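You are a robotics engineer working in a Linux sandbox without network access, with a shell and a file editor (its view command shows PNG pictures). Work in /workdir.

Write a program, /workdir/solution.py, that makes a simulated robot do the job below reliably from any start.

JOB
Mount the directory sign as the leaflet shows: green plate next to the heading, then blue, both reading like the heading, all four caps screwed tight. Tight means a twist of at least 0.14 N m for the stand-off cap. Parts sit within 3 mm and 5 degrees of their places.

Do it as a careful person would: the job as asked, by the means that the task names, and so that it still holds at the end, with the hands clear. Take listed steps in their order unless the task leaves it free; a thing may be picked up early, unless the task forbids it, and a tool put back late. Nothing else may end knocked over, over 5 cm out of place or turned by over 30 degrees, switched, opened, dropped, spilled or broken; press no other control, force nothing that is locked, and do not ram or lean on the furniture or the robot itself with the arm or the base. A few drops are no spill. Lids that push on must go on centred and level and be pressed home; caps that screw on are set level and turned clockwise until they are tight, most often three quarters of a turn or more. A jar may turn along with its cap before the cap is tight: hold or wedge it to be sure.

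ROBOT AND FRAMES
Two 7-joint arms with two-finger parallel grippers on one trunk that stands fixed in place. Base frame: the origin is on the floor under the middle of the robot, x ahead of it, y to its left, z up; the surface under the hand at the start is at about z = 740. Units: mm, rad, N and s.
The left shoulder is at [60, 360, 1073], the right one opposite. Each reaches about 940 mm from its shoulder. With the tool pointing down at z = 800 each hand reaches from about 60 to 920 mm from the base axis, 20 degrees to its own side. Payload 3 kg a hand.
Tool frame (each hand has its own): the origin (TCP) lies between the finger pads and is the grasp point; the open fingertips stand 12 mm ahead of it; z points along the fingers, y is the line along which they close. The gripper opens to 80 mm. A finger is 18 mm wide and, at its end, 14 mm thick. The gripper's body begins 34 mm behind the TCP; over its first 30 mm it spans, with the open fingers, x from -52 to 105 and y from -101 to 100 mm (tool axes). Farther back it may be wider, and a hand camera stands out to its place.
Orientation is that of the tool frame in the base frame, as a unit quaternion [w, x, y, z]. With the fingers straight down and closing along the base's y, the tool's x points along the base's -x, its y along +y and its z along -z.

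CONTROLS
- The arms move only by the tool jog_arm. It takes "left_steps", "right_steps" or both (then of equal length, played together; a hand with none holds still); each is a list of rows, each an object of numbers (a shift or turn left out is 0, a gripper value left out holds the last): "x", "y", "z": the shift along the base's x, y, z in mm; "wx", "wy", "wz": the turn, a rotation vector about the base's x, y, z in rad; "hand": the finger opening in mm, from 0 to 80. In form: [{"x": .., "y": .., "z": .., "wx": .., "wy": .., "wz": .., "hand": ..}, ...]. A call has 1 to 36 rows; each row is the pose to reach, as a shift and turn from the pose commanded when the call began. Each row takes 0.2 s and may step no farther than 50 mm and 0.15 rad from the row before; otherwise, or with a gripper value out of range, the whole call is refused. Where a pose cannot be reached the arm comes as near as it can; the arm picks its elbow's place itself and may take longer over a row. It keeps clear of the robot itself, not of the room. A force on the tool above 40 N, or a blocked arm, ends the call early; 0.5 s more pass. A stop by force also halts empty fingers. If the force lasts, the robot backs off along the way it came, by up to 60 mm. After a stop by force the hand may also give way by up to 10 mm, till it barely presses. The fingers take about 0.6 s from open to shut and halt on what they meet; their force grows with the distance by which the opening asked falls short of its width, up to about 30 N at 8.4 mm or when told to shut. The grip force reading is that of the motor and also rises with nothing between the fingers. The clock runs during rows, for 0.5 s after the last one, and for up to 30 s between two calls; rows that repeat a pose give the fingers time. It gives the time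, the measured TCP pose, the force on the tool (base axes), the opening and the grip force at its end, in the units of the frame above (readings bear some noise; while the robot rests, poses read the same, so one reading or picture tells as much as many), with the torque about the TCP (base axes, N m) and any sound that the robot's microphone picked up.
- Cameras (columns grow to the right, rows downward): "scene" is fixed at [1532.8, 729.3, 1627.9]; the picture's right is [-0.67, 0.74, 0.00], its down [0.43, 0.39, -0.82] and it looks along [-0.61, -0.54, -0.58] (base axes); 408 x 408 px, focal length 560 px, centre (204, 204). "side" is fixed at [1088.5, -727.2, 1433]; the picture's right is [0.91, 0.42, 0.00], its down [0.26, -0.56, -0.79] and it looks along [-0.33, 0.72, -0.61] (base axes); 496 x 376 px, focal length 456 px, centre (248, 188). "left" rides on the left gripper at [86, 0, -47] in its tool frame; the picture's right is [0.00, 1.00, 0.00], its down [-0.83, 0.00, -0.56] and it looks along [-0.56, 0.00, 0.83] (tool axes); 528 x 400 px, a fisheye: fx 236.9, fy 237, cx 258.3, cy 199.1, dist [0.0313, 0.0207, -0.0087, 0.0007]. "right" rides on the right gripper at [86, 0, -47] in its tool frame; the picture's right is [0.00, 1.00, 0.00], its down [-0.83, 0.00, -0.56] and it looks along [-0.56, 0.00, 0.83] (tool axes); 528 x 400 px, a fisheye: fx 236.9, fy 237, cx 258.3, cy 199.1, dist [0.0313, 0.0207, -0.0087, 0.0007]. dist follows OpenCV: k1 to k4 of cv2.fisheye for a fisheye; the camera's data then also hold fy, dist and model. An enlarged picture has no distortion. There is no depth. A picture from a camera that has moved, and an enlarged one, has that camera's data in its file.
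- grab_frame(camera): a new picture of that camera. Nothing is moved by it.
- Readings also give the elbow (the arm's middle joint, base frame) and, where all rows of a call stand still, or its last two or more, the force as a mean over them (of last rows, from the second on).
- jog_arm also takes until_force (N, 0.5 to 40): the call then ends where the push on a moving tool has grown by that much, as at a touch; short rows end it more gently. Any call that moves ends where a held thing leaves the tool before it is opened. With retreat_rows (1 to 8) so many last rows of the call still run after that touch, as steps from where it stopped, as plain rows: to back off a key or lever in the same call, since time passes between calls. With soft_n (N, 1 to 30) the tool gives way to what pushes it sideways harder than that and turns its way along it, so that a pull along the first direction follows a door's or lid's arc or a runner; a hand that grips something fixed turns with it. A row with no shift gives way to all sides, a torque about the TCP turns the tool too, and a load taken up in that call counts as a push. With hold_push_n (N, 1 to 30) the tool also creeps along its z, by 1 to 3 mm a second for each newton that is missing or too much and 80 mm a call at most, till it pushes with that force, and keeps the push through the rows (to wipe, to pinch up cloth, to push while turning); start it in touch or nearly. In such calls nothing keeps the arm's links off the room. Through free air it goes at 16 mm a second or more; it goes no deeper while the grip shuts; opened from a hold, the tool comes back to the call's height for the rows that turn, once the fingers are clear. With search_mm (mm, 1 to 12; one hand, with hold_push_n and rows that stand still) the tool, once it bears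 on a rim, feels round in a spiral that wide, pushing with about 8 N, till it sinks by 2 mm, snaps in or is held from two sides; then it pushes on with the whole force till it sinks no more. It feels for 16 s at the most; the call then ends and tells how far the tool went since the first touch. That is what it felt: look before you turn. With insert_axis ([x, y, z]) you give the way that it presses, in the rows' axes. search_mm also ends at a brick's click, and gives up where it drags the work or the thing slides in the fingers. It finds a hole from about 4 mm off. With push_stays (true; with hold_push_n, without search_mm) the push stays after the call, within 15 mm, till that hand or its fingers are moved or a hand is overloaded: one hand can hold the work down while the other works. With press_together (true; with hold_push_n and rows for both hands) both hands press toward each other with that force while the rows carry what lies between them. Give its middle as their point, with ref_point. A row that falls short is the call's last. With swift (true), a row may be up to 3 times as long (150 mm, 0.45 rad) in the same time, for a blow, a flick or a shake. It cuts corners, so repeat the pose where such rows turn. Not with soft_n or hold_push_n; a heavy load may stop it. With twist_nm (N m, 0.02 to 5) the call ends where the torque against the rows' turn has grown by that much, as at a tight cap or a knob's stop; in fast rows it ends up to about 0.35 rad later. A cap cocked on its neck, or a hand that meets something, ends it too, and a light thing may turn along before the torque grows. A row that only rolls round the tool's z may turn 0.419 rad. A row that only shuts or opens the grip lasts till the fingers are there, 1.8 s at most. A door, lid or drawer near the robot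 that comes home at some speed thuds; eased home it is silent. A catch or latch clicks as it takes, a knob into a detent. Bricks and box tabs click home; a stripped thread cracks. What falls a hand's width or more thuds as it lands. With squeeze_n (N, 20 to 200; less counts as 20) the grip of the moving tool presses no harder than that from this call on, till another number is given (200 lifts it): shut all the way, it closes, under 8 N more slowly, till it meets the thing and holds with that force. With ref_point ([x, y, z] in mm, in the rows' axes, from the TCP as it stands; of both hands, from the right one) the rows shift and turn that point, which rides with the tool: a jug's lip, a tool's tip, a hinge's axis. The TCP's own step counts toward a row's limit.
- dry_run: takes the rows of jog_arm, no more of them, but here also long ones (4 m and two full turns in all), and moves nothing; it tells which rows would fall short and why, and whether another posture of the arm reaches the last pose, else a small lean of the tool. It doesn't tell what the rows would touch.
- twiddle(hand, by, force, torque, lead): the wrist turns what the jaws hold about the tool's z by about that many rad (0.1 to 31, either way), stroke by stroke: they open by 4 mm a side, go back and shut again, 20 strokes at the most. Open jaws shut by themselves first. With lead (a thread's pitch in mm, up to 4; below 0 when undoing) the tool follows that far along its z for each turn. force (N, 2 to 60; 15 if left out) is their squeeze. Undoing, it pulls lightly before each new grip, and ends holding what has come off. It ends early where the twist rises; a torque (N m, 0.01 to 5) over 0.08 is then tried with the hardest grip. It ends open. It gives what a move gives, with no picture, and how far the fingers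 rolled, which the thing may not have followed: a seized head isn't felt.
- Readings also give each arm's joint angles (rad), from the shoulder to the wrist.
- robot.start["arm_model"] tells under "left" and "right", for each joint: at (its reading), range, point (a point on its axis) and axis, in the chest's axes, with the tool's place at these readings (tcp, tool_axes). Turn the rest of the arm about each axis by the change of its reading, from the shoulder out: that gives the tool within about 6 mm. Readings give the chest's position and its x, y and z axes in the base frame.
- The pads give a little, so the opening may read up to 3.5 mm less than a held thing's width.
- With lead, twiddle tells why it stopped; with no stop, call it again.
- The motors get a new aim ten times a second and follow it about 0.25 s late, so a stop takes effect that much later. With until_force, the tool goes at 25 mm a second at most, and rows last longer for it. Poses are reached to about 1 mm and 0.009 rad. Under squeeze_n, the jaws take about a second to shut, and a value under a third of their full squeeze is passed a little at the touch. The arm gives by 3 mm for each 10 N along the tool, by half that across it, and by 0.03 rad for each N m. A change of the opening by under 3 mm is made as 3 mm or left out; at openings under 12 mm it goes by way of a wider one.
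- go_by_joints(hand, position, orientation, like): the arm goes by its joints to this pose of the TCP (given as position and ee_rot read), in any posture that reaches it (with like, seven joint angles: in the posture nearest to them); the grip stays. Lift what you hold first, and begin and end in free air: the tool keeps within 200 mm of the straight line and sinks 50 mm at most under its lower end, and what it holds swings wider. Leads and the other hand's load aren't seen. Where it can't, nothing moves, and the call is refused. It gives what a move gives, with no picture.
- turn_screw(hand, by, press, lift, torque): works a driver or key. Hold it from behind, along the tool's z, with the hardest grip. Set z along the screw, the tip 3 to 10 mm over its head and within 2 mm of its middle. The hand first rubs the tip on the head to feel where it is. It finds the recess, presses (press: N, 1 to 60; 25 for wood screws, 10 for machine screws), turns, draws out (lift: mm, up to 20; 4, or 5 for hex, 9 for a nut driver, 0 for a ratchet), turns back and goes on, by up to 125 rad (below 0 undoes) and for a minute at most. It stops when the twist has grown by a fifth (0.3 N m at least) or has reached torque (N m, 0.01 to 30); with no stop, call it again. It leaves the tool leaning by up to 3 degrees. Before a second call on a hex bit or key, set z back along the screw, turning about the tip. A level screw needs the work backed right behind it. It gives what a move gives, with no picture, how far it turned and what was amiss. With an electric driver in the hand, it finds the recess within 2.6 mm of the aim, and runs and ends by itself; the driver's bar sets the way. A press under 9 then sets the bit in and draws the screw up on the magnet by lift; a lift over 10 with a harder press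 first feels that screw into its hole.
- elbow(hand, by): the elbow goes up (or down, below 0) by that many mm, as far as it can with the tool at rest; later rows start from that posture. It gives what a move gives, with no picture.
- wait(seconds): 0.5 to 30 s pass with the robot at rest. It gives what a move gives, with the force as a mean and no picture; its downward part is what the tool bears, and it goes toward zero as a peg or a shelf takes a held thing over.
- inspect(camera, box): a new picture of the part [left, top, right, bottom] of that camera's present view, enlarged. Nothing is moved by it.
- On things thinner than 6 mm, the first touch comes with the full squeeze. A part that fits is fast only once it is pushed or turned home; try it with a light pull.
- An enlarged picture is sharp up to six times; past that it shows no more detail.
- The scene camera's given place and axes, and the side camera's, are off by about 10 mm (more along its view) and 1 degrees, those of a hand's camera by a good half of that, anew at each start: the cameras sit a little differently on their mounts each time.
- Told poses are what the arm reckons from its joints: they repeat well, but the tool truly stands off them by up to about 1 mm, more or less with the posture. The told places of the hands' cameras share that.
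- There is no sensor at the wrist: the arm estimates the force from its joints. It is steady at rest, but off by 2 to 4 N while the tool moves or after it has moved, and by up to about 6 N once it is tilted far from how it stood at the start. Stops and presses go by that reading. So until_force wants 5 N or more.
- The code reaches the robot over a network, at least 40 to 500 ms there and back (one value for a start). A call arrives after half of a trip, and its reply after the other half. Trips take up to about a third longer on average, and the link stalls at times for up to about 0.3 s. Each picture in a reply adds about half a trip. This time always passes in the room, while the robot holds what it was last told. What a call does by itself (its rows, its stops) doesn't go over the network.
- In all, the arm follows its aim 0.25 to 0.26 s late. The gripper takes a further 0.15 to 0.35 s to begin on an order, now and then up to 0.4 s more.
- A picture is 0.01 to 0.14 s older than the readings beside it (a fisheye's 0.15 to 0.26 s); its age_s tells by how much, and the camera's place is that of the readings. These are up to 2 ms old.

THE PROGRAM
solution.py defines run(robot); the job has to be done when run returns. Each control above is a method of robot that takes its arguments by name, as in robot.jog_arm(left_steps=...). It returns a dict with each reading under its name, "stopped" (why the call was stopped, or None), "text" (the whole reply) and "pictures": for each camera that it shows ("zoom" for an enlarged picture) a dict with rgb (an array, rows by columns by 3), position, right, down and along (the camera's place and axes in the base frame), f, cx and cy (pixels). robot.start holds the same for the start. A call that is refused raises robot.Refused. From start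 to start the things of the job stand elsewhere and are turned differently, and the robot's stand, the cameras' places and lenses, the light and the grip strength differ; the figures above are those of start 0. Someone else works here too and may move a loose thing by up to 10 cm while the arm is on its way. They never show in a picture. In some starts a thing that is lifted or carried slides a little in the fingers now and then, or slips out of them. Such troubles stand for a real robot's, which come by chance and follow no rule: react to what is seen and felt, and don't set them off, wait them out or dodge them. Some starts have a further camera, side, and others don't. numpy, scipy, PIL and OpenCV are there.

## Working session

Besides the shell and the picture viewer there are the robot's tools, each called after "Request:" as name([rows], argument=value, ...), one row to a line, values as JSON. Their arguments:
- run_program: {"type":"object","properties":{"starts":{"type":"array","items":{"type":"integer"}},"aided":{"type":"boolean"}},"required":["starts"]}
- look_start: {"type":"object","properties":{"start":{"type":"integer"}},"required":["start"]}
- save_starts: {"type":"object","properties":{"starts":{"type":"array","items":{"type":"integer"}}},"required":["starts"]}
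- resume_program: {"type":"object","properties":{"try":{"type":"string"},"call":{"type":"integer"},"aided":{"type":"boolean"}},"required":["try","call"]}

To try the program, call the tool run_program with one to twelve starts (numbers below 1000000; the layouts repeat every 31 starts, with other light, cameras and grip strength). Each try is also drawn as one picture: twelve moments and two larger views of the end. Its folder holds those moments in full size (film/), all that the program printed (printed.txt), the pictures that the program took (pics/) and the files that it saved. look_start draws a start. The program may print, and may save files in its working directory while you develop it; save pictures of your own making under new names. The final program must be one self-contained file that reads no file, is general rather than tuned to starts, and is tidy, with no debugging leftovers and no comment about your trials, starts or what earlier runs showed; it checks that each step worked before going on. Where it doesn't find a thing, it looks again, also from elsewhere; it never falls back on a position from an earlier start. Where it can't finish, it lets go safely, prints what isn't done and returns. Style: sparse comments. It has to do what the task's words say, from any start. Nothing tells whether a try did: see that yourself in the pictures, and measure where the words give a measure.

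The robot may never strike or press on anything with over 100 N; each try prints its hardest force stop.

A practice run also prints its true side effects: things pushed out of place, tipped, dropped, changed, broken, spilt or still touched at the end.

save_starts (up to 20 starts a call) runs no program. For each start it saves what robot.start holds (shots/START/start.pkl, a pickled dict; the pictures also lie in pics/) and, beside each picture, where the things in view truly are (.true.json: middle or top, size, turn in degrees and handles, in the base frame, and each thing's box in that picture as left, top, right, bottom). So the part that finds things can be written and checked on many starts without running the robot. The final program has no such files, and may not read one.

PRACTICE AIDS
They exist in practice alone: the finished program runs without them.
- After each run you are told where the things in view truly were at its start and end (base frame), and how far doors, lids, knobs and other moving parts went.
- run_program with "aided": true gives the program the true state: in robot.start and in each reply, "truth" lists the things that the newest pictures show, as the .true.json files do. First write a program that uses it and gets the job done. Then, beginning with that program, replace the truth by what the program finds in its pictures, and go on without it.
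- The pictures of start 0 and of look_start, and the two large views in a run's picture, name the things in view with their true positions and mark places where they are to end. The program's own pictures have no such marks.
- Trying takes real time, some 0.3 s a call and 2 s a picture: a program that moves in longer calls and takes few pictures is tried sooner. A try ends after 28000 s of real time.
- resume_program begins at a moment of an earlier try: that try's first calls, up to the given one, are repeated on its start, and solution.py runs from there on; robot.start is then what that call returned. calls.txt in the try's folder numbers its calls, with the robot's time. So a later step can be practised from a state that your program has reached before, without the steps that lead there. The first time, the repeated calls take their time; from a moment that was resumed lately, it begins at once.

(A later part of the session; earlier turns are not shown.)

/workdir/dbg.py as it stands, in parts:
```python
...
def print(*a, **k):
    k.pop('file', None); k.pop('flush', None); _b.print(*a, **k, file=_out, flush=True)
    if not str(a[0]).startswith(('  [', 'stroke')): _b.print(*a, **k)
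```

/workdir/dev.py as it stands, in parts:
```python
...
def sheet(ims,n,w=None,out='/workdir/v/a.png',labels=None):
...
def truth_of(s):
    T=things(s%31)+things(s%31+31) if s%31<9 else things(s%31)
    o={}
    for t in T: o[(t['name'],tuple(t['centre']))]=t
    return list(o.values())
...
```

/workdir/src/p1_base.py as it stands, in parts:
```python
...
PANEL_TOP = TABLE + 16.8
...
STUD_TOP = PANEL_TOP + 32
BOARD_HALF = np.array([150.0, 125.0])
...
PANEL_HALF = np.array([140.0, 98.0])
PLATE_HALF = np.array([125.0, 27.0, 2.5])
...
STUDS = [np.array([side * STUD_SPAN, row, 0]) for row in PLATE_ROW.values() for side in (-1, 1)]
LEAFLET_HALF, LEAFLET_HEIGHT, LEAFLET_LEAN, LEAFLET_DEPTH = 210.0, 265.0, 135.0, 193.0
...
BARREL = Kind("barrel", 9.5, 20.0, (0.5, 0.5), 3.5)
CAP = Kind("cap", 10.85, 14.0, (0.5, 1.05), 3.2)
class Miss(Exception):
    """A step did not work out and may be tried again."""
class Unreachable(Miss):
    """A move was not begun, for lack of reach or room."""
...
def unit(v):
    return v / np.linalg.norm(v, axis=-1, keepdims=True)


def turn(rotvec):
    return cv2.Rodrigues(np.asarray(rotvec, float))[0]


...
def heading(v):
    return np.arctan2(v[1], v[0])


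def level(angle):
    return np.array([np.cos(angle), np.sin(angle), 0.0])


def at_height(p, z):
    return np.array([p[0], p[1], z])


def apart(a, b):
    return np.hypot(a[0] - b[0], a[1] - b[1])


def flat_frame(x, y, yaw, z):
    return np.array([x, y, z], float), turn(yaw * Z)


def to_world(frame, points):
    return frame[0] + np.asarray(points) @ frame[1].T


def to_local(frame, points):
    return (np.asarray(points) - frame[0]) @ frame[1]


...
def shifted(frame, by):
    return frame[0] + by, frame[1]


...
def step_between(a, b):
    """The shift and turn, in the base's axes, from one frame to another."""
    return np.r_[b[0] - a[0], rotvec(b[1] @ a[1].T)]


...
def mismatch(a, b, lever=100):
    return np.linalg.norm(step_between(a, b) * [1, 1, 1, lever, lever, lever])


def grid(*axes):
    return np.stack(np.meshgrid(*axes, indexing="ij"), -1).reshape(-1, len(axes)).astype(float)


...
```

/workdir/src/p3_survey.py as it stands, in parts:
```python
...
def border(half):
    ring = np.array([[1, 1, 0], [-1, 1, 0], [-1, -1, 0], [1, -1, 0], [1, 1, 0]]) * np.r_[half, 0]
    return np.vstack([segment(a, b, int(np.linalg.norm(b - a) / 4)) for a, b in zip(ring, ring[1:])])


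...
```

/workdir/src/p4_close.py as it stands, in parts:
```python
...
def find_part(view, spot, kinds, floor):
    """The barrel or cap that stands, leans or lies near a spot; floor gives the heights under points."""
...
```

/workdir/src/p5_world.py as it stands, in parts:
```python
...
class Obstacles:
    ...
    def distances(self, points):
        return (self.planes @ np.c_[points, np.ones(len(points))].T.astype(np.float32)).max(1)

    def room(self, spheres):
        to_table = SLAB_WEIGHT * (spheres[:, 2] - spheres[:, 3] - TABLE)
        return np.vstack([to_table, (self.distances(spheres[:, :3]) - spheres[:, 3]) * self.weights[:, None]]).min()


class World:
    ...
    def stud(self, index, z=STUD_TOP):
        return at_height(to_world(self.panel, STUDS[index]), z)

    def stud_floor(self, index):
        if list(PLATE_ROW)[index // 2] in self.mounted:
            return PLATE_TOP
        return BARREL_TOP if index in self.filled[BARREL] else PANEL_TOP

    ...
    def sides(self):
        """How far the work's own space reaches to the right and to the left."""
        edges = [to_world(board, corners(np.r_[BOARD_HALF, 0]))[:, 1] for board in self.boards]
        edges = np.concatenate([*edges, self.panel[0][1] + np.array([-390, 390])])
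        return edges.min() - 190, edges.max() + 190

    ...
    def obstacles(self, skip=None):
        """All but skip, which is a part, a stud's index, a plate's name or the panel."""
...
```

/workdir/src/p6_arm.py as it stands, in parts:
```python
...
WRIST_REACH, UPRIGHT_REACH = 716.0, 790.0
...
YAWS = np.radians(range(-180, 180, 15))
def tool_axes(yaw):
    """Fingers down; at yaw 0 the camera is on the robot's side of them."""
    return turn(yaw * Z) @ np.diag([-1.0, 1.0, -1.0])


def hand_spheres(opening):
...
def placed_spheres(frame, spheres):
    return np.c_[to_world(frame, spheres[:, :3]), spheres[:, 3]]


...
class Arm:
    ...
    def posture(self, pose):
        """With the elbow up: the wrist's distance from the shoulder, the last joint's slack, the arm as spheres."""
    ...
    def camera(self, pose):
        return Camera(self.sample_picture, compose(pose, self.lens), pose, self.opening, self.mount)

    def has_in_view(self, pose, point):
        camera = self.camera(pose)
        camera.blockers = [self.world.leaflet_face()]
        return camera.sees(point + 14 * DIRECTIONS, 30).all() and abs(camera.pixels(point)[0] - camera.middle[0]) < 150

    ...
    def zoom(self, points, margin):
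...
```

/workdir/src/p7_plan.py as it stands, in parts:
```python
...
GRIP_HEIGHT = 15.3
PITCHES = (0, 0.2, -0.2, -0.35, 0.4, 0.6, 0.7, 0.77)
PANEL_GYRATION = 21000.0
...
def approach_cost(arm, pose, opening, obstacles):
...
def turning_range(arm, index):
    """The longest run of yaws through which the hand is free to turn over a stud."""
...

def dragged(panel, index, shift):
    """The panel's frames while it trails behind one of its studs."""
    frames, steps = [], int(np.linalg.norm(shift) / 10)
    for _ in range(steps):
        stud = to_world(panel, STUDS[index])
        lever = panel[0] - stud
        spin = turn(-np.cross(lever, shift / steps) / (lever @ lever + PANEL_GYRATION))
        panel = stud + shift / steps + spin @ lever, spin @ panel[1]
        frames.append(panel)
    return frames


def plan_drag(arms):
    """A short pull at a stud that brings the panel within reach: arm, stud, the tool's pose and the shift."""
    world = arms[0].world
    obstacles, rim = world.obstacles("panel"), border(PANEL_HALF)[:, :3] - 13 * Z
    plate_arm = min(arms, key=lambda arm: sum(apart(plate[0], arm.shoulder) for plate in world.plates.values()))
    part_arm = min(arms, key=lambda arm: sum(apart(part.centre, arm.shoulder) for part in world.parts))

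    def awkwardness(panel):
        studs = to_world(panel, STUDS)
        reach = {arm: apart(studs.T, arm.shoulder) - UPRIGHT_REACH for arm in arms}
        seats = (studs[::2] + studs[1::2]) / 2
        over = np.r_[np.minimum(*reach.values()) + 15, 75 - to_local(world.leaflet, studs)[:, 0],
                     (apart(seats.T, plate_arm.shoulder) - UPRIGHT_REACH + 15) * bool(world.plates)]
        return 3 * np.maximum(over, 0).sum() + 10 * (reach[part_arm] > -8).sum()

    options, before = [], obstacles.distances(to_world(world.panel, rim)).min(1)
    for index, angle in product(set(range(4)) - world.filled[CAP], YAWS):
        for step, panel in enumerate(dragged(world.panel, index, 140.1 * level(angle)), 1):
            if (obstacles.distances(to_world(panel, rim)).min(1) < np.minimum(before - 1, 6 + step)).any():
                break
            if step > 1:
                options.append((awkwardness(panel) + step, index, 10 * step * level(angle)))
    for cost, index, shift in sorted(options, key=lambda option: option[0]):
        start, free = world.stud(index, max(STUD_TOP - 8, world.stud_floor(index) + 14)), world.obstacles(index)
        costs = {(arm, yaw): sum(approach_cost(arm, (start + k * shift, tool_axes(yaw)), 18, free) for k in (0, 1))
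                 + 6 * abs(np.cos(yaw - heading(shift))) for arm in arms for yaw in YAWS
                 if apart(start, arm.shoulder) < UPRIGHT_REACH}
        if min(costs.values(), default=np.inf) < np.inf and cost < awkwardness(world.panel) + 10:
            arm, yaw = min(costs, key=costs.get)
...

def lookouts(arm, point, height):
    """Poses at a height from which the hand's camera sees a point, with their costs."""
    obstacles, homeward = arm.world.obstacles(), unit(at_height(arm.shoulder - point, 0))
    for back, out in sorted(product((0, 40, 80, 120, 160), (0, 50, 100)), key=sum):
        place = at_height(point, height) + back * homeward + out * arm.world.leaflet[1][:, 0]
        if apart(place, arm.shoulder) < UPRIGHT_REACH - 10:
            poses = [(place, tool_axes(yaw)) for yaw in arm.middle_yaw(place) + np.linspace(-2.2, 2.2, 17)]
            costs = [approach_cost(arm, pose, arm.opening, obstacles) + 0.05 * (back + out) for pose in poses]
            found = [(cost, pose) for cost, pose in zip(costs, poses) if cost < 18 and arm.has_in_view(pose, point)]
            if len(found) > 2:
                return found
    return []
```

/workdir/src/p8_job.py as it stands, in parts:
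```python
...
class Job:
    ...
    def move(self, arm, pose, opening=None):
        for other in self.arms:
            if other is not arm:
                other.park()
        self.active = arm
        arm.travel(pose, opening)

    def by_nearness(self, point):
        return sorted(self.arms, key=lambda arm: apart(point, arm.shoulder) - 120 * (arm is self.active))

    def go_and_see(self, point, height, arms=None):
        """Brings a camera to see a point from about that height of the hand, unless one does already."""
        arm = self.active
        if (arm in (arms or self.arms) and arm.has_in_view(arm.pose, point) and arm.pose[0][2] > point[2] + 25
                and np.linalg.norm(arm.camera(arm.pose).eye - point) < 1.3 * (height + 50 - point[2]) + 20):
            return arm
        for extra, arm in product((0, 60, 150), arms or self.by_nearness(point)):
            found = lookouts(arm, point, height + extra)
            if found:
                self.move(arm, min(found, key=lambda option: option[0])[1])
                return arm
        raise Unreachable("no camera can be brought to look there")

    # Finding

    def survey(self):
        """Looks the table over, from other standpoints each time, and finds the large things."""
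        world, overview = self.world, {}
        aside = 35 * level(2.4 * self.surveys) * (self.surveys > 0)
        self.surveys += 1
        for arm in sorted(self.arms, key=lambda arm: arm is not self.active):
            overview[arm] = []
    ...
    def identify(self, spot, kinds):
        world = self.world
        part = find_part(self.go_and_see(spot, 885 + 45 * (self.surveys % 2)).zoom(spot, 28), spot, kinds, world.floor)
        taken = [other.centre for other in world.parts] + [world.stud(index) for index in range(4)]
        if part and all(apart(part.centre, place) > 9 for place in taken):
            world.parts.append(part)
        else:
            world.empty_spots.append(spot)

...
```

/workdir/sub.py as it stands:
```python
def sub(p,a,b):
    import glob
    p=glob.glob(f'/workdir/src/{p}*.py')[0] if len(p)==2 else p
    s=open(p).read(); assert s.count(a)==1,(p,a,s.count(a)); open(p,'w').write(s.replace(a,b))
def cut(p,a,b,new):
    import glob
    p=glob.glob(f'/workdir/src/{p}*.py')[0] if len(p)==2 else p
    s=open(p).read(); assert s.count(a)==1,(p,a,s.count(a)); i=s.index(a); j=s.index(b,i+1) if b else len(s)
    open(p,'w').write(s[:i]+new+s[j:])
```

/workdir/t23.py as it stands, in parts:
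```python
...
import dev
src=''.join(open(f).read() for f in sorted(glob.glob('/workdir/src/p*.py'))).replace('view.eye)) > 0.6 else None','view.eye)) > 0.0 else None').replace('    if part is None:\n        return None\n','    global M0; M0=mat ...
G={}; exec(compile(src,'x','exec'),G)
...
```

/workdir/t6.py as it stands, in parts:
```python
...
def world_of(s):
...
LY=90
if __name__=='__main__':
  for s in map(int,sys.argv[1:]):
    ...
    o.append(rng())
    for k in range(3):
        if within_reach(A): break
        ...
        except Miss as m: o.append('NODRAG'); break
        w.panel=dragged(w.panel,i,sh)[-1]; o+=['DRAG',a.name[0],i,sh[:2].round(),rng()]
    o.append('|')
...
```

```bash
cd /workdir && cat > tmp_a.py <<'E'
from sub import *
sub('p4',"view.eye)) > 0.6 else None","view.eye)) > 0.56 else None")
cut('p8','    def go_and_see(','    # Finding','''    def go_and_see(self, point, height, arms=None, along=0 * X):
        """Brings a camera to see a point from about that height of the hand, if possible along a direction."""
        arm = self.active
        if (arm in (arms or self.arms) and not along.any() and arm.has_in_view(arm.pose, point)
                and point[2] + 25 < arm.pose[0][2]
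                and np.linalg.norm(arm.camera(arm.pose).eye - point) < 1.3 * (height + 50 - point[2]) + 20):
            return arm
        for extra, arm in product((0, 60, 150), arms or self.by_nearness(point)):
            found = [(cost - 60 * abs(unit(arm.camera(pose).eye - point) @ along), pose)
                     for cost, pose in lookouts(arm, point, height + extra)]
            if found:
                self.move(arm, min(found, key=lambda option: option[0])[1])
                return arm
        raise Unreachable("no camera can be brought to look there")

''')
sub('p8','''        taken = [other.centre''','''        if part and abs(part.axis[2]) < 0.7:
            # From the side, a cap's ends look alike, and so do a barrel and a mere strip.
            view = self.go_and_see(part.centre, 830, along=part.axis).zoom(part.centre, 24)
            part = find_part(view, part.centre, kinds, world.floor)
        taken = [other.centre''')
E
python3 tmp_a.py; for r in 016_start0 016_start2 016_start3 016_start4 017_start2; do echo -n "$r: "; grep -a "find_stud\|sees_on_stud\|lower\|measure_plate\|sees_mounted" runs/$r/trace.txt | awk '/find_stud/{printf "s"} /measure_plate/{printf "p"} /lower short/{ if ($5>4 || $6>4 && $5=="short") printf "L"; else printf "l"} /sees_on_stud barrel/{printf "B "} /sees_on_stud cap/{printf "C "} /sees_mounted/{printf "P "}'; echo; done; grep -a -B3 -A3 "lower short [1-9][0-9]" runs/016_start[034]/trace.txt | grep -a "lower\|find_held" | sed 's/  */ /g' | cut -c1-150 | head -30
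```

```text
016_start0: lllslB lslB lslB lllslB plplP plP plplP lllslC lC lslC lC lllslC lC lllslC lC 
016_start2: lllB lllslB lslB lslB B B B B B B B B 
016_start3: lslB lslB B lslB lslB plplP plplP lslC lC lslC lC lslC lC lslC lC 
016_start4: lllslB lslB lslB lllslB plplP plplP lllslC lC lslC lC lslC lC lllslC lC 
017_start2: lllslB lslB lslB lslB plplP plplP lllslC ll
```

```bash
cd /workdir && (python3 t6.py $(seq 0 2 30) > /tmp/a.txt 2>&1 & python3 t6.py $(seq 1 2 29) > /tmp/b.txt 2>&1; wait); cat /tmp/a.txt /tmp/b.txt | sort -n | sed 's/  */ /g' | cut -c1-330
```

```text
0 19/19 19/19 0/19 19/0 | r7 r10 | l0 [l5 p11 t29 sp532] l0 l2 l0 l0 [l2 p11 t0 sp684] [l3 p11 t0 sp699] 3
1 19/19 19/19 19/19 19/19 | l6 l6 | r0 r0 r0 [r4 p6 t0 sp681] l0 l0 r0 r0 1
2 19/19 19/19 0/19 19/0 | r7 r10 | l0 l0 l0 l0 l0 l1 [l3 p11 t0 sp703] [l11 p40 t0 sp711] 2
3 19/19 19/0 19/19 19/19 | l5 l5 | r0 r0 l1r0 r0 l0 l0r0 l0r0 l0r0 1
4 19/19 19/0 0/19 19/0 | r7 r15 | [l1 p11 t0 sp462] l0 l0 l0 l0 l0 l7 [l7 p15 t0 sp674] 2
5 19/19 19/0 19/19 0/0 DRAG r 2 [-15. -26.] 7/6 19/0 19/19 0/19 | r6 r7 | l0 [l1 p11 t0 sp451] l0r0 l0 l0 l0 l0 [l4 p20 t0 sp694] 3
6 19/19 0/0 19/19 0/0 DRAG l 0 [-57. 57.] 6/7 19/0 6/7 19/0 | r6 r6 | [l2 p11 t0 sp420] l0 l0 l4 l4 l5 l0 l4 l0 l5 l4 2
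7 19/19 19/0 19/19 19/0 | r7 r7 | [l3 p11 t0 sp418] [l1 p11 t0 sp432] l0 l0 l0 l0 l0 [l3 p3 t0 sp684] 3
8 19/19 19/19 19/19 19/19 | l6 l6 | r0 r0 r0 r0 l0 l0r0 r0 l0r0 1
9 0/0 19/19 0/0 19/19 DRAG r 1 [-42. -42.] 0/19 0/0 0/0 6/6 DRAG l 3 [ 0. -20.] 0/19 0/5 0/0 6/6 DRAG r 1 [-5. 19.] 0/19 0/0 0/0 6/6 | r5 r5 | l6 l0r8 l0 [l9 p10 t0 sp707] l0 l0 l0 l1 2
10 19/19 0/0 19/19 0/0 DRAG r 2 [-69. -40.] 19/19 0/19 14/13 0/19 | r6 r6 | [l4 p20 t0 sp367] l0r0 l0 l0r2 l0 l0 l0 [l4 p20 t0 sp693] 3
11 19/19 19/19 19/0 19/19 | l6 l6 | r0 r0 r0 r0 l0 l0r0 l0r0 r0 4
12 19/19 0/0 19/19 0/0 DRAG r 2 [-68. 18.] 19/19 0/19 8/6 0/19 | r6 r6 | [l1 p11 t0 sp432] l0 l0 l0 l0 l0 l0 [l4 p20 t0 sp688] 3
13 0/19 19/19 0/0 0/0 DRAG l 1 [-68. -18.] 0/19 19/19 0/19 19/19 | r10 r11 | [l1 p11 t0 sp610] l0 l0 l0 l0 l1 [l3 p11 t0 sp704] [l13 p40 t0 sp711] 3
14 19/19 19/0 19/19 19/19 | l5 l5 | l0r0 r0 r0 [r4 p6 t0 sp686] [l10 p11 t0 sp622] [r12 p12 t0 sp407] l2r0 r1 3
15 0/19 19/19 0/19 19/19 | r8 r12 | [l7 p20 t20 sp425] [l3 p11 t0 sp470] l0r0 l0 l0 l1 [l3 p0 t0 sp688] [l4 p20 t0 sp692] 4
16 19/19 19/19 19/19 19/19 | l6 l6 | r0 r0 r0 r1 l0r0 l0r0 l2r0 r0 4
17 19/19 0/19 0/5 0/19 DRAG l 0 [ 10. -17.] 19/19 0/19 7/6 0/19 | r6 r6 | [l2 p11 t0 sp495] l0 [l2 p11 t0 sp552] l0 l0 l1 l2 [l2 p11 t0 sp696] 4
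18 19/19 19/19 19/19 19/0 | l8 l12 | r0 r0 r0 r1 l0r0 l0r0 r0 l0r0 4
19 19/0 19/19 19/0 19/19 | l6 l6 | l0r0 r0 r0 r0 l0 l0r0 l2r0 r0 1
20 19/19 19/19 0/19 19/0 | r7 r9 | [l1 p11 t0 sp415] l4 l0 l7 l0 l0 l0 [l7 p40 t0 sp702] 2
21 19/19 19/19 19/19 19/19 | l5 l5 | [r8 p44 t20 sp539] r1 r1 [r6 p15 t0 sp680] l0 l1r0 r0 r1 2
22 19/0 0/0 19/0 0/19 DRAG r 3 [-60. -0.] 19/0 0/19 19/0 19/19 DRAG l 0 [-50. -0.] 19/0 0/19 19/0 19/19 | r9 r6 | l0 l0 l0 l0 l1 l0 l8 [l11 p22 t0 sp706] 2
23 19/19 0/0 19/19 0/19 DRAG r 3 [-25. -43.] 19/19 0/19 7/6 0/19 | r6 r6 | [r3 p11 t0 sp649] l2r7 l0 l0 l0 l0 l0 l0 2
24 19/19 0/0 0/19 0/0 DRAG r 2 [-100. -0.] 7/6 0/0 15/19 0/0 DRAG r 2 [-10. -17.] 0/5 0/0 0/6 0/0 NODRAG | r6 r6 | [l1 p11 t0 sp535] l0 l0r1 l0 l0 l0 l0 [l5 p20 t0 sp704] 21
25 0/0 7/7 0/0 0/0 DRAG l 3 [ 0. 40.] 0/0 6/6 0/0 5/0 DRAG l 3 [-5. 19.] 0/0 0/0 19/0 0/0 DRAG l 2 [ 0. 50.] 0/0 6/6 19/0 5/0 | r5 r6 | [l4 p14 t0 sp454] l0 [l6 p20 t20 sp543] l0 l0 l0 l6 [l11 p23 t0 sp712] 3
26 0/0 19/19 0/0 19/19 DRAG l 1 [-69. -40.] 0/19 8/7 0/19 19/19 | r5 r5 | [r1 p11 t0 sp618] l0 l0r1 l0 l0 l0r6 l1 [l6 p20 t0 sp708] 3
27 19/19 0/0 19/19 0/0 DRAG l 2 [-50. -87.] 7/6 0/19 19/19 0/19 | r6 r6 | l0 [l1 p11 t0 sp470] l0r1 l0 l0 l9 [l2 p11 t0 sp694] [l7 p40 t0 sp702] 3
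28 19/0 19/19 19/0 7/7 | r5 r5 | NONE[480. 379. 749.] [l1 p11 t0 sp415] l0 [l6 p11 t29 sp603] l0 l0 l0 [l4 p4 t0 sp689] 3
29 19/19 19/19 0/19 19/0 | r7 r10 | l0 l0r2 l0r0 l0 l0 l1 l0 l0 1
30 19/19 19/19 19/19 19/0 | l8 l12 | r0 r0 r0 [r6 p20 t20 sp631] l0 l0r0 l1r0 r0 5
```

```bash
cd /workdir && cat > top.py <<'E'
from t6 import *
K=0.62
def px(p): return (int((700-p[1])*K*16),int((1100-p[0])*K*16))
def poly(im,pts,c,t=1): cv2.polylines(im,[np.array([px(p) for p in pts],np.int32)],True,c,t,cv2.LINE_AA,4)
def rect(im,f,h,c,t=1): poly(im,to_world(f,np.array([[1,1,0],[-1,1,0],[-1,-1,0],[1,-1,0]])*[h[0],h[1],0]),c,t)
def circ(im,p,r,c,t=1): cv2.circle(im,px(p),int(r*K*16),c,t,cv2.LINE_AA,4)
def plan_view(w,A,panels=()):
    im=np.full((int(900*K),int(1400*K),3),255,'uint8')
    for b in w.boards: rect(im,b,BOARD_HALF,(200,150,60))
    for f in w.plates.values(): rect(im,f,PLATE_HALF,(0,150,200))
    for i,f in enumerate([w.panel,*panels]):
        c=(120,0,0) if i==0 else (255,0,255); rect(im,f,PANEL_HALF,c)
        for j,s in enumerate(to_world(f,STUDS)): circ(im,s,4,c,-1); cv2.putText(im,str(j),tuple(v//16+4 for v in px(s)),0,.4,c)
    for x in (0,-LEAFLET_LEAN,-LEAFLET_DEPTH): poly(im,to_world(w.leaflet,[[x,-210,0],[x,210,0]]),(0,0,0),1+(x==0))
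    for p in w.parts: circ(im,p.centre,p.kind.radius,(0,160,0) if p.kind is BARREL else (230,160,0),-1 if p.tilt<.1 else 1)
    for a in A: circ(im,a.shoulder,UPRIGHT_REACH,(150,150,255))
    for y in w.sides(): poly(im,[[250,y],[1100,y]],(150,150,150))
    return im
if __name__=='__main__':
    S=list(map(int,sys.argv[1:])); sheet([plan_view(*world_of(s)) for s in S],2,labels=S)
E
python3 top.py 9 24 25 28
```

```text
(no output)
```

View /workdir/v/a.png

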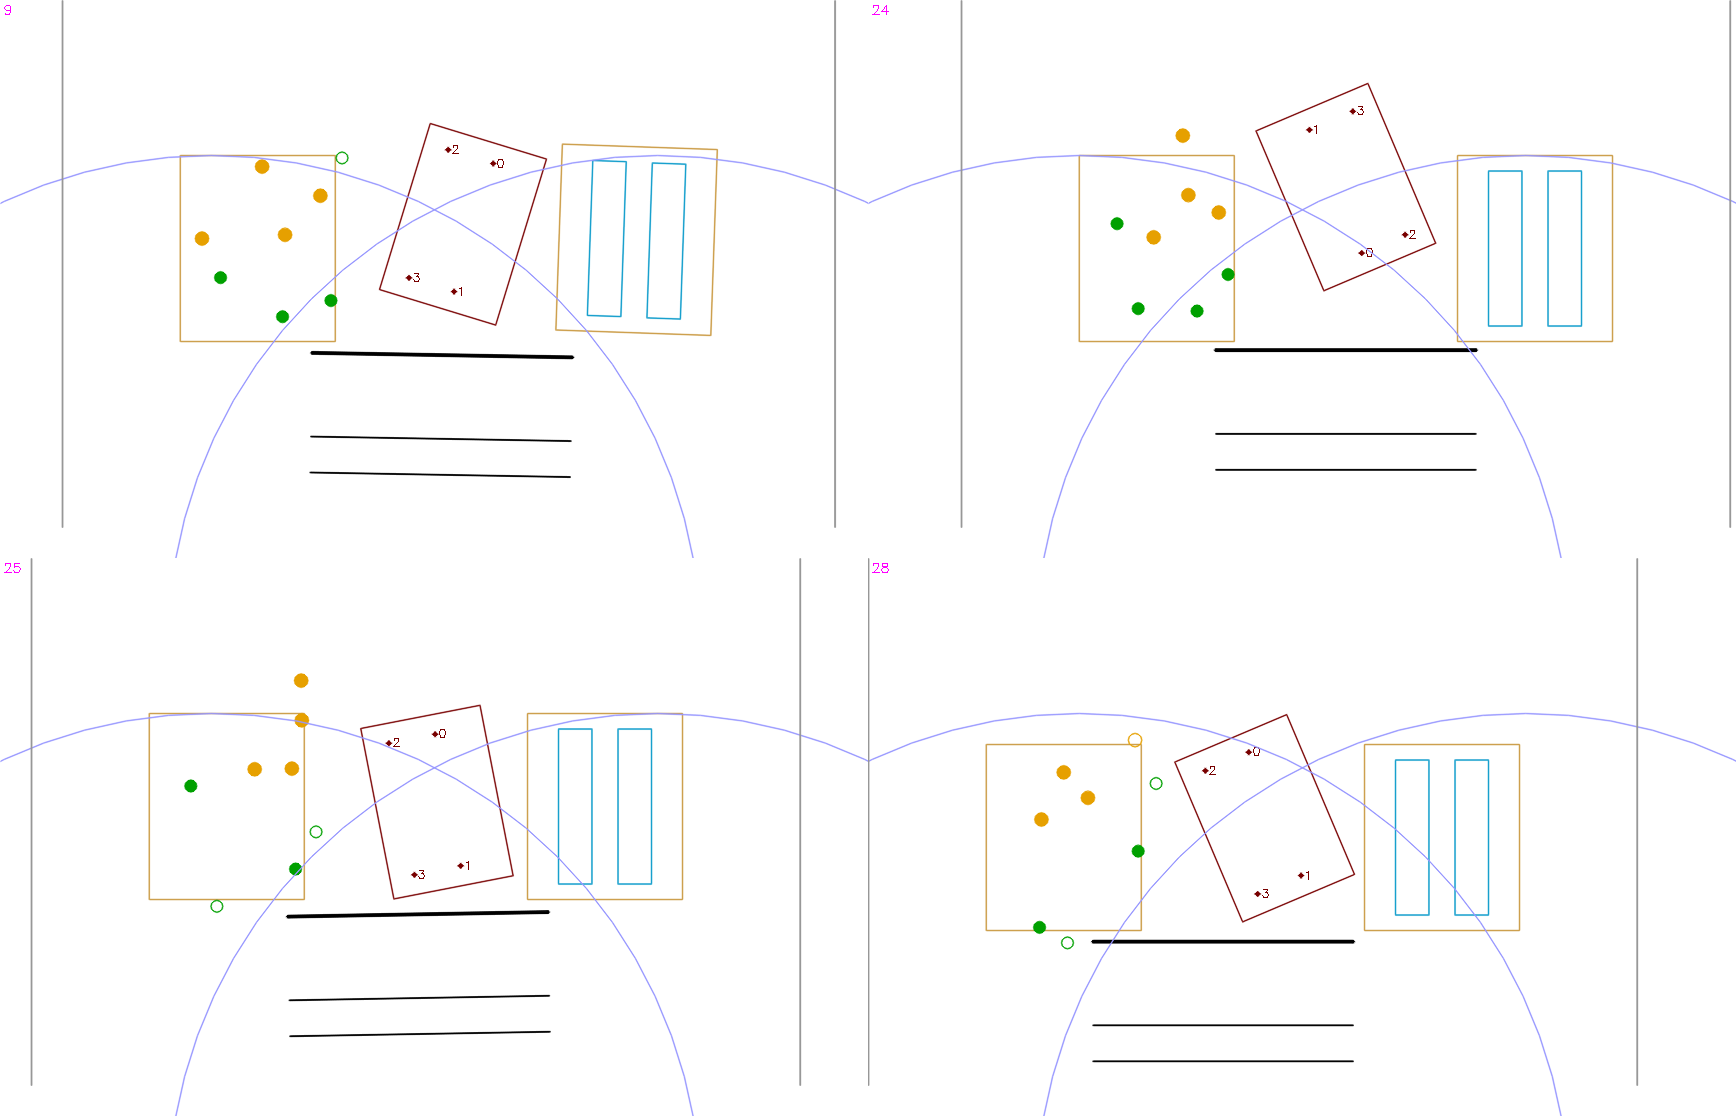

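```bash
cd /workdir && cat > t24.py <<'E'
from t6 import *
w,A=world_of(9); w.parts=[]; w.plates={}; w.boards=[]; w.rack=None
print(w.leaflet[0])
p0=w.panel
for d in (40,50,55,60,65,70,75,80,90,100,110):
    o=[]
    for y in range(-180,181,45):
        tip=to_world(w.leaflet,[d,y,0]); w.panel=shifted(p0,at_height(tip-to_world(p0,STUDS[1]),0))
        o.append('%2d/%2d'%tuple(len(turning_range(a,1)) for a in A))
    print(d,*o)
for r in (770,775,780,785,789):
    tip=A[0].shoulder+r*level(-0.35); w.panel=shifted(p0,at_height(tip-to_world(p0,STUDS[0]),0))
    for m in ([],['green']):
        w.mounted=m; print(r,m,len(turning_range(A[0],0)),A[0].posture((w.stud(0,w.stud_floor(0)+GRIP_HEIGHT),tool_axes(-1)))[0].round(1),end=' | ')
    print()
w.mounted=[]
w,A=world_of(28); p=w.parts[0]; print(p, to_local(w.boards[1],p.centre), [t for t in truth_of(28) if 'barrel' in t['name']][0],[ (t['name'],t['centre'],t['yaw'],t['size']) for t in truth_of(28) if 'board' in t['name']])
E
python3 t24.py
```

```text
[527.99 -12.68 741.  ]
40  0/ 0  0/ 0  0/ 0  0/ 0  0/ 0  0/ 0  0/ 0  0/ 0  0/ 0
50  0/ 0  0/ 0  0/ 0  0/ 0  0/ 0  0/ 0  0/ 0  0/ 0  0/ 0
55  0/ 0  0/ 0  0/ 0  0/ 0  0/ 0  0/ 0  0/ 0  0/ 0  0/ 0
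60  0/ 5  0/ 0  0/ 0  0/ 0  0/ 0  0/ 0  0/ 0  0/ 0  5/ 0
65  0/ 5  0/ 5  0/ 5  0/ 5  0/ 0  5/ 0  5/ 0  5/ 0  5/ 0
70  0/ 5  0/ 5  6/ 5  6/ 6  6/ 6  6/ 6  5/ 6  5/ 7  5/ 0
75  0/ 5  7/ 6  7/ 6  7/ 6  6/ 6  6/ 7  6/ 7  6/ 7  5/ 0
80  0/12 14/13 14/13 14/13 13/13 13/14 13/14 13/14 12/ 8
90 19/19 19/19 19/19 19/19 19/19 19/19 19/19 19/19 19/19
100  0/19 19/19 19/19 19/19 19/19 19/19 19/19 19/19 19/19
110  0/19 19/19 19/19 19/19 19/19 19/19 19/19 19/19 19/19
770 [] 19 688.4 | 770 ['green'] 19 685.5 | 
775 [] 19 693.4 | 775 ['green'] 19 690.4 | 
780 [] 19 698.3 | 780 ['green'] 19 695.4 | 
785 [] 19 703.3 | 785 ['green'] 19 700.4 | 
789 [] 19 707.3 | 789 ['green'] 19 704.4 | 
Part(kind=Kind(name='barrel', radius=9.5, height=20.0, bevels=(0.5, 0.5), bore=3.5), centre=array([480., 379., 749.]), axis=array([-1.  ,  0.09,  0.  ])) [170.   6.   3.] {'name': 'stand-off barrel', 'centre': [480.0, 379.0, 749.0], 'size': [19.0, 18.0, 20.0], 'yaw': 85.0, 'tilt': 90, 'foot_top_z': [737.0, 761.0], 'box': [254, 90, 268, 106]} [('plate board', [650.0, -225.0, 749.0], 90.0, [250.0, 300.0, 18.0]), ('stand-off board', [650.0, 385.0, 743.0], 90.0, [250.0, 300.0, 6.0])]
```

```bash
cd /workdir && cat > t24.py <<'E'
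from t6 import *
w,A=world_of(28); p=w.parts[0]; a=A[0]; ob=w.obstacles(p); print(w.parts[1])
for k in range(4):
  for pitch in PITCHES:
    axes=tool_axes(heading(p.axis)+k*np.pi/2); lift=GRIP_HEIGHT-9.5
    pose=(p.centre+(lift+2.2*abs(pitch)**.5)*Z-3.5*np.sin(pitch)*axes[:,0],axes@turn(pitch*Y))
    span,slack,links,_=a.posture(pose); S=placed_spheres(pose,hand_spheres(30))
    D=(ob.distances(S[:,:3])-S[:,3])*ob.weights[:,None]
    print(k,pitch,round(span),round(slack,2),'hand',ob.room(S).round(1),np.unravel_index(D.argmin(),D.shape),'links',ob.room(links).round(1))
E
python3 t24.py | sed 's/np.int64//g'
```

```text
Part(kind=Kind(name='barrel', radius=9.5, height=20.0, bevels=(0.5, 0.5), bore=3.5), centre=array([505., 424., 756.]), axis=array([0., 0., 1.]))
0 0 351 -1 hand -21.2 ((20), (88)) links -36.7
0 0.2 474 -1 hand -31.1 ((20), (88)) links 77.8
0 -0.2 388 0.37 hand -10.4 ((20), (88)) links 3.6
0 -0.35 420 0.37 hand -2.8 ((20), (88)) links 31.4
0 0.4 429 -1 hand -40.9 ((20), (88)) links 35.2
0 0.6 386 -1 hand -56.0 ((20), (90)) links -9.4
0 0.7 366 -1 hand -62.8 ((20), (90)) links -28.7
0 0.77 354 -1 hand -63.8 ((20), (89)) links -43.0
1 0 351 -1 hand -21.0 ((1), (3)) links -36.7
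1 0.2 376 1.95 hand -22.0 ((1), (3)) links -45.5
1 -0.2 374 1.23 hand -22.0 ((1), (21)) links -14.5
1 -0.35 387 1.06 hand -23.5 ((1), (21)) links 12.5
1 0.4 387 1.95 hand -29.2 ((20), (69)) links -59.0
1 0.6 395 1.95 hand -43.8 ((20), (69)) links -66.5
1 0.7 401 1.95 hand -50.0 ((20), (69)) links -67.6
1 0.77 405 1.95 hand -53.9 ((20), (69)) links -69.1
2 0 351 -1 hand -21.2 ((20), (91)) links -36.7
2 0.2 388 2.15 hand -10.4 ((20), (91)) links 3.6
2 -0.2 474 -1 hand -31.1 ((20), (91)) links 77.8
2 -0.35 441 -1 hand -38.5 ((20), (91)) links 50.6
2 0.4 431 2.14 hand -0.3 ((20), (91)) links 41.7
2 0.6 476 2.13 hand 0.6 ((7), (31)) links 80.1
2 0.7 498 2.13 hand -0.9 ((7), (31)) links 97.2
2 0.77 514 2.13 hand -2.1 ((7), (31)) links 104.9
3 0 351 -1 hand -21.0 ((1), (35)) links -36.7
3 0.2 374 0.64 hand -22.0 ((1), (35)) links -14.5
3 -0.2 376 -0.27 hand -22.0 ((1), (53)) links -45.5
3 -0.35 385 -0.08 hand -26.4 ((20), (132)) links -53.3
3 0.4 391 0.64 hand -23.7 ((1), (35)) links 21.5
3 0.6 410 0.64 hand -23.5 ((1), (35)) links 56.2
3 0.7 420 0.64 hand -22.6 ((1), (35)) links 72.1
3 0.77 427 0.64 hand -21.6 ((1), (35)) links 82.5
```

```bash
cd /workdir && cat > tmp_a.py <<'E'
from sub import *
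sub('p7','PITCHES = (0, 0.2, -0.2, -0.35, 0.4, 0.6, 0.7, 0.77)','PITCHES = (0, 0.2, -0.2, -0.35, 0.4, 0.5, 0.6, 0.7, 0.77)')
cut('p7','def dragged(','def lookouts(','''def dragged(panel, index, shift):
    """The panel's frames while it trails behind one of its studs."""
    frames, steps = [], round(np.linalg.norm(shift) / 10)
    for _ in range(steps):
        stud = to_world(panel, STUDS[index])
        x, y, _ = lever = panel[0] - stud
        spin = turn((y * shift[0] - x * shift[1]) / steps / (lever @ lever + PANEL_GYRATION) * Z)
        panel = stud + shift / steps + spin @ lever, spin @ panel[1]
        frames.append(panel)
    return frames


def plan_drag(arms):
    """The first of a few pulls at studs that bring the panel within reach: arm, stud, the tool's pose and the shift."""
    world = arms[0].world
    obstacles, rim = world.obstacles("panel"), border(PANEL_HALF)[::4, :3] - 13 * Z
    plate_arm = min(arms, key=lambda arm: sum(apart(plate[0], arm.shoulder) for plate in world.plates.values()))
    part_arm = min(arms, key=lambda arm: sum(apart(part.centre, arm.shoulder) for part in world.parts))

    def overreach(points, some=arms):
        return np.min([apart(points.T, arm.shoulder) for arm in some], 0) - UPRIGHT_REACH

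    def awkwardness(panel):
        studs = to_world(panel, STUDS)
        over = np.r_[overreach(studs), 72 - to_local(world.leaflet, studs)[:, 0],
                     overreach((studs[::2] + studs[1::2]) / 2, [plate_arm]) * bool(world.plates)]
        return (5 * np.maximum(over + 2, 0).sum() + np.maximum(over + 14, 0).sum()
                + 8 * (overreach(studs, [part_arm]) > -8).sum())

    def pulls(panel):
        before = obstacles.distances(to_world(panel, rim)).min(1)
        for index, angle in product(set(range(4)) - world.filled[CAP], YAWS):
            start = to_world(panel, STUDS[index])
            for step, moved in enumerate(dragged(panel, index, 140 * level(angle)), 1):
                shift = 10 * step * level(angle)
                way = np.array([start, start + shift])
                if (min(overreach(way, [arm]).max() for arm in arms) > 0 or to_local(world.leaflet, way)[:, 0].min() < 50
                        or (obstacles.distances(to_world(moved, rim)).min(1) < np.minimum(before - 0.5, 9)).any()):
                    break
                if step > 1:
                    yield (index, shift), 12 + step, moved

    plans, beam = [], [(0, None, world.panel)]
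    for _ in range(3):
        found = [(effort + more, first or pull, moved) for effort, first, panel in beam for pull, more, moved in pulls(panel)]
        found = sorted(((awkwardness(plan[2]) + plan[0], plan) for plan in found), key=lambda entry: entry[0])
        plans, beam = plans + found, []
        for _, plan in found:
            if len(beam) < 12 and all(mismatch(plan[2], other[2], 150) > 20 for other in beam):
                beam.append(plan)
    for _, (_, (index, shift), _) in sorted(plans, key=lambda entry: entry[0])[:200]:
        start, free = world.stud(index, max(STUD_TOP - 8, world.stud_floor(index) + 14)), world.obstacles(index)
        costs = {(arm, yaw): sum(approach_cost(arm, (start + k * shift, tool_axes(yaw)), 18, free) for k in (0, 1))
                 + 6 * abs(np.cos(yaw - heading(shift))) for arm in arms for yaw in YAWS
                 if apart(start, arm.shoulder) < UPRIGHT_REACH}
        if min(costs.values(), default=np.inf) < np.inf:
            arm, yaw = min(costs, key=costs.get)
            return arm, index, (start, tool_axes(yaw)), shift
    raise Miss("the panel cannot be drawn within reach")


''')
sub('t6.py',"for k in range(3):","p00=w.panel\n    for k in range(5):")
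sub('t6.py',"sh[:2].round(),rng()]","sh[:2].round(),f'{np.degrees(step_between(p00,w.panel)[5]):.0f}deg',rng()]")
E
python3 tmp_a.py;  (python3 t6.py 5 9 12 17 23 25 27 > /tmp/a.txt 2>&1 & python3 t6.py 6 10 13 22 24 26 28 > /tmp/b.txt 2>&1; wait); cat /tmp/a.txt /tmp/b.txt | sort -n | sed 's/  */ /g' | cut -c1-330
```

```text
5 19/19 19/0 19/19 0/0 DRAG r 2 [-10. -39.] 4deg 7/6 19/19 19/19 0/19 | r6 r8 | l0 [l1 p11 t0 sp451] l0r0 l0 l0 l0 l0 [l4 p20 t0 sp694] 4
6 19/19 0/0 19/19 0/0 DRAG l 0 [-43. -25.] 4deg 19/19 19/0 19/19 0/0 DRAG l 1 [-18. 68.] 17deg 19/19 19/0 19/19 19/0 | r7 r7 | [l2 p11 t0 sp420] l0 l0 l4 l4 l5 l0 l4 l0 l5 l4 5
9 0/0 19/19 0/0 19/19 DRAG r 1 [-35. -61.] 12deg 0/0 6/5 0/0 6/6 DRAG r 1 [-5. 19.] 8deg 0/19 0/0 0/0 6/6 DRAG r 1 [ 8. -29.] 14deg 0/0 6/6 0/0 6/6 DRAG r 1 [-5. 19.] 10deg 0/19 0/5 0/0 6/6 DRAG r 1 [ 0. 20.] 6deg 0/19 0/5 0/0 7/7 | r5 r5 | l6 l0r8 l0 [l9 p10 t0 sp707] l0 l0 l0 l1 8
10 19/19 0/0 19/19 0/0 DRAG r 2 [-64. -64.] 8deg 19/19 0/19 19/19 0/19 | r6 r6 | [l4 p20 t0 sp367] l0r0 l0 l0r2 l0 l0 l0 [l4 p20 t0 sp693] 4
12 19/19 0/0 19/19 0/0 DRAG l 2 [-58. -16.] -1deg 19/19 0/19 19/19 0/19 | r6 r6 | [l1 p11 t0 sp432] l0 l0 l0 l0 l0 l0 [l4 p20 t0 sp688] 5
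13 0/19 19/19 0/0 0/0 DRAG r 1 [-50. -0.] 9deg 0/19 19/19 0/19 0/0 DRAG r 2 [-50. -0.] 1deg 0/19 19/19 0/19 19/0 | r10 r14 | [l1 p11 t0 sp610] l0 l1 l0 l0 l1 [l3 p11 t0 sp704] [l13 p40 t0 sp711] 5
17 19/19 0/19 0/5 0/19 DRAG r 2 [20. 0.] -3deg 19/19 0/19 19/19 0/19 | r6 r6 | [l2 p11 t0 sp495] l0 [l2 p11 t0 sp552] l0 l0 l1 l2 [l2 p11 t0 sp696] 5
22 19/0 0/0 19/0 0/19 DRAG l 2 [-68. -18.] 13deg 19/0 0/0 19/0 19/19 DRAG r 3 [-77. 21.] -3deg 19/0 19/19 5/0 6/6 DRAG l 0 [ 8. -29.] -5deg 19/0 19/19 6/0 6/6 | r7 r12 | l0 l0 l0 l0 l1 l0 l8 [l11 p22 t0 sp706] 5
23 19/19 0/0 19/19 0/19 DRAG r 3 [-13. 48.] 7deg 7/7 19/0 19/19 0/19 | r6 r6 | [r3 p11 t0 sp649] l2r7 l0 l0 l0 l0 l0 l0 3
24 19/19 0/0 0/19 0/0 DRAG r 2 [-120. -0.] -16deg 0/0 0/0 0/5 0/19 DRAG r 3 [ 10. -39.] -22deg 7/6 0/0 0/5 0/19 DRAG r 3 [ -5. -19.] -26deg 7/6 0/0 0/5 0/19 DRAG r 2 [-10. 39.] -34deg 7/6 0/0 0/4 0/19 DRAG r 2 [ 13. -48.] -24deg 7/6 0/0 0/5 0/19 | r6 r6 | [l1 p11 t0 sp535] l0 l0r1 l0 l0 l0 l0 [l5 p20 t0 sp704] 10
25 0/0 7/7 0/0 0/0 DRAG l 1 [26. 15.] -1deg 0/0 19/19 0/0 19/19 DRAG r 1 [ 10. -17.] 3deg 0/0 19/19 0/0 19/19 DRAG l 3 [-35. 20.] 1deg 0/0 7/6 19/0 0/0 DRAG l 2 [-16. 58.] 11deg 0/0 14/14 19/0 0/0 DRAG r 1 [ 69. -40.] 25deg 0/0 19/19 19/0 19/19 | r7 r6 | [l3 p9 t0 sp433] l0 [l7 p44 t20 sp622] l0 l0 l0 l6 [l11 p23 t0 sp712] 11
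26 0/0 19/19 0/0 19/19 DRAG l 1 [-64. -64.] 13deg 0/19 15/13 0/19 19/19 | r5 r5 | [r1 p11 t0 sp618] l0 l0r1 l0 l0 l0r6 l1 [l6 p20 t0 sp708] 5
27 19/19 0/0 19/19 0/0 DRAG l 2 [-50. -87.] 9deg 7/6 0/19 19/19 0/19 | r6 r6 | l0 [l1 p11 t0 sp470] l0r1 l0 l0 l9 [l2 p11 t0 sp694] [l7 p40 t0 sp702] 5
28 19/0 19/19 19/0 7/7 | r5 r5 | NONE[480. 379. 749.] [l1 p11 t0 sp415] l0 [l6 p11 t29 sp603] l0 l0 l0 [l4 p4 t0 sp689] 2
```

```bash
cd /workdir && cat > t24.py <<'E'
from top import *
ims=[]
for s in (9,24,25,22):
    w,A=world_of(s); ob=w.obstacles('panel'); rim=border(PANEL_HALF)[::4,:3]-13*Z
    ov=lambda P:np.min([apart(P.T,a.shoulder) for a in A],0)-UPRIGHT_REACH
    best=[]
    for th in range(-60,61,10):
        b=(1e9,)
        for x,y in grid(np.arange(600,780,5),np.arange(-160,161,5)):
            P=flat_frame(x,y,heading(w.panel[1][:,0])+np.radians(th),PANEL_TOP); S=to_world(P,STUDS)
            m=max(ov(S).max(),72-to_local(w.leaflet,S)[:,0].min())
            if m<b[0] and m<15 and ob.distances(to_world(P,rim)).min()>6: b=(m,x,y,P)
        print(s,th,np.round(b[:3]),end='; ')
        if b[0]<-8: best.append((abs(th),b[3]))
    print(w.panel[0]); ims.append(plan_view(w,A,[p for _,p in sorted(best,key=lambda b:b[0])[:2]]))
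sheet(ims,2)
E
python3 t24.py | sed 's/  */ /g'
```

```text
9 -60 [-42. 690. -35.]; 9 -50 [-20. 690. -25.]; 9 -40 [ 7. 700. -25.]; 9 -30 [1.e+09]; 9 -20 [1.e+09]; 9 -10 [1.e+09]; 9 0 [1.e+09]; 9 10 [1.e+09]; 9 20 [1.e+09]; 9 30 [1.e+09]; 9 40 [1.e+09]; 9 50 [1.e+09]; 9 60 [ 13. 710. -10.]; [739. -46. 756.8]
24 -60 [ 6. 725. -80.]; 24 -50 [ 11. 720. -90.]; 24 -40 [ 13. 715. -105.]; 24 -30 [ 11. 715. -125.]; 24 -20 [ 7. 710. -135.]; 24 -10 [ 12. 705. -115.]; 24 0 [1.e+09]; 24 10 [1.e+09]; 24 20 [1.e+09]; 24 30 [1.e+09]; 24 40 [1.e+09]; 24 50 [ -4. 685. -60.]; 24 60 [-36. 675. -50.]; [799. -70. 756.8]
25 -60 [1.e+09]; 25 -50 [1.e+09]; 25 -40 [1.e+09]; 25 -30 [1.e+09]; 25 -20 [1.e+09]; 25 -10 [ 12. 695. 75.]; 25 0 [ 14. 700. 80.]; 25 10 [ 14. 705. 60.]; 25 20 [ 10. 710. 50.]; 25 30 [ 3. 715. 40.]; 25 40 [ -6. 720. 35.]; 25 50 [-19. 725. 35.]; 25 60 [-36. 725. 30.]; [707. -4. 756.8]
22 -60 [1.e+09]; 22 -50 [1.e+09]; 22 -40 [ 7. 750. 85.]; 22 -30 [ -9. 755. 85.]; 22 -20 [-22. 755. 75.]; 22 -10 [-29. 745. 60.]; 22 0 [-23. 735. 60.]; 22 10 [ -1. 730. 75.]; 22 20 [1.e+09]; 22 30 [1.e+09]; 22 40 [1.e+09]; 22 50 [1.e+09]; 22 60 [1.e+09]; [799. 78. 756.8]
```

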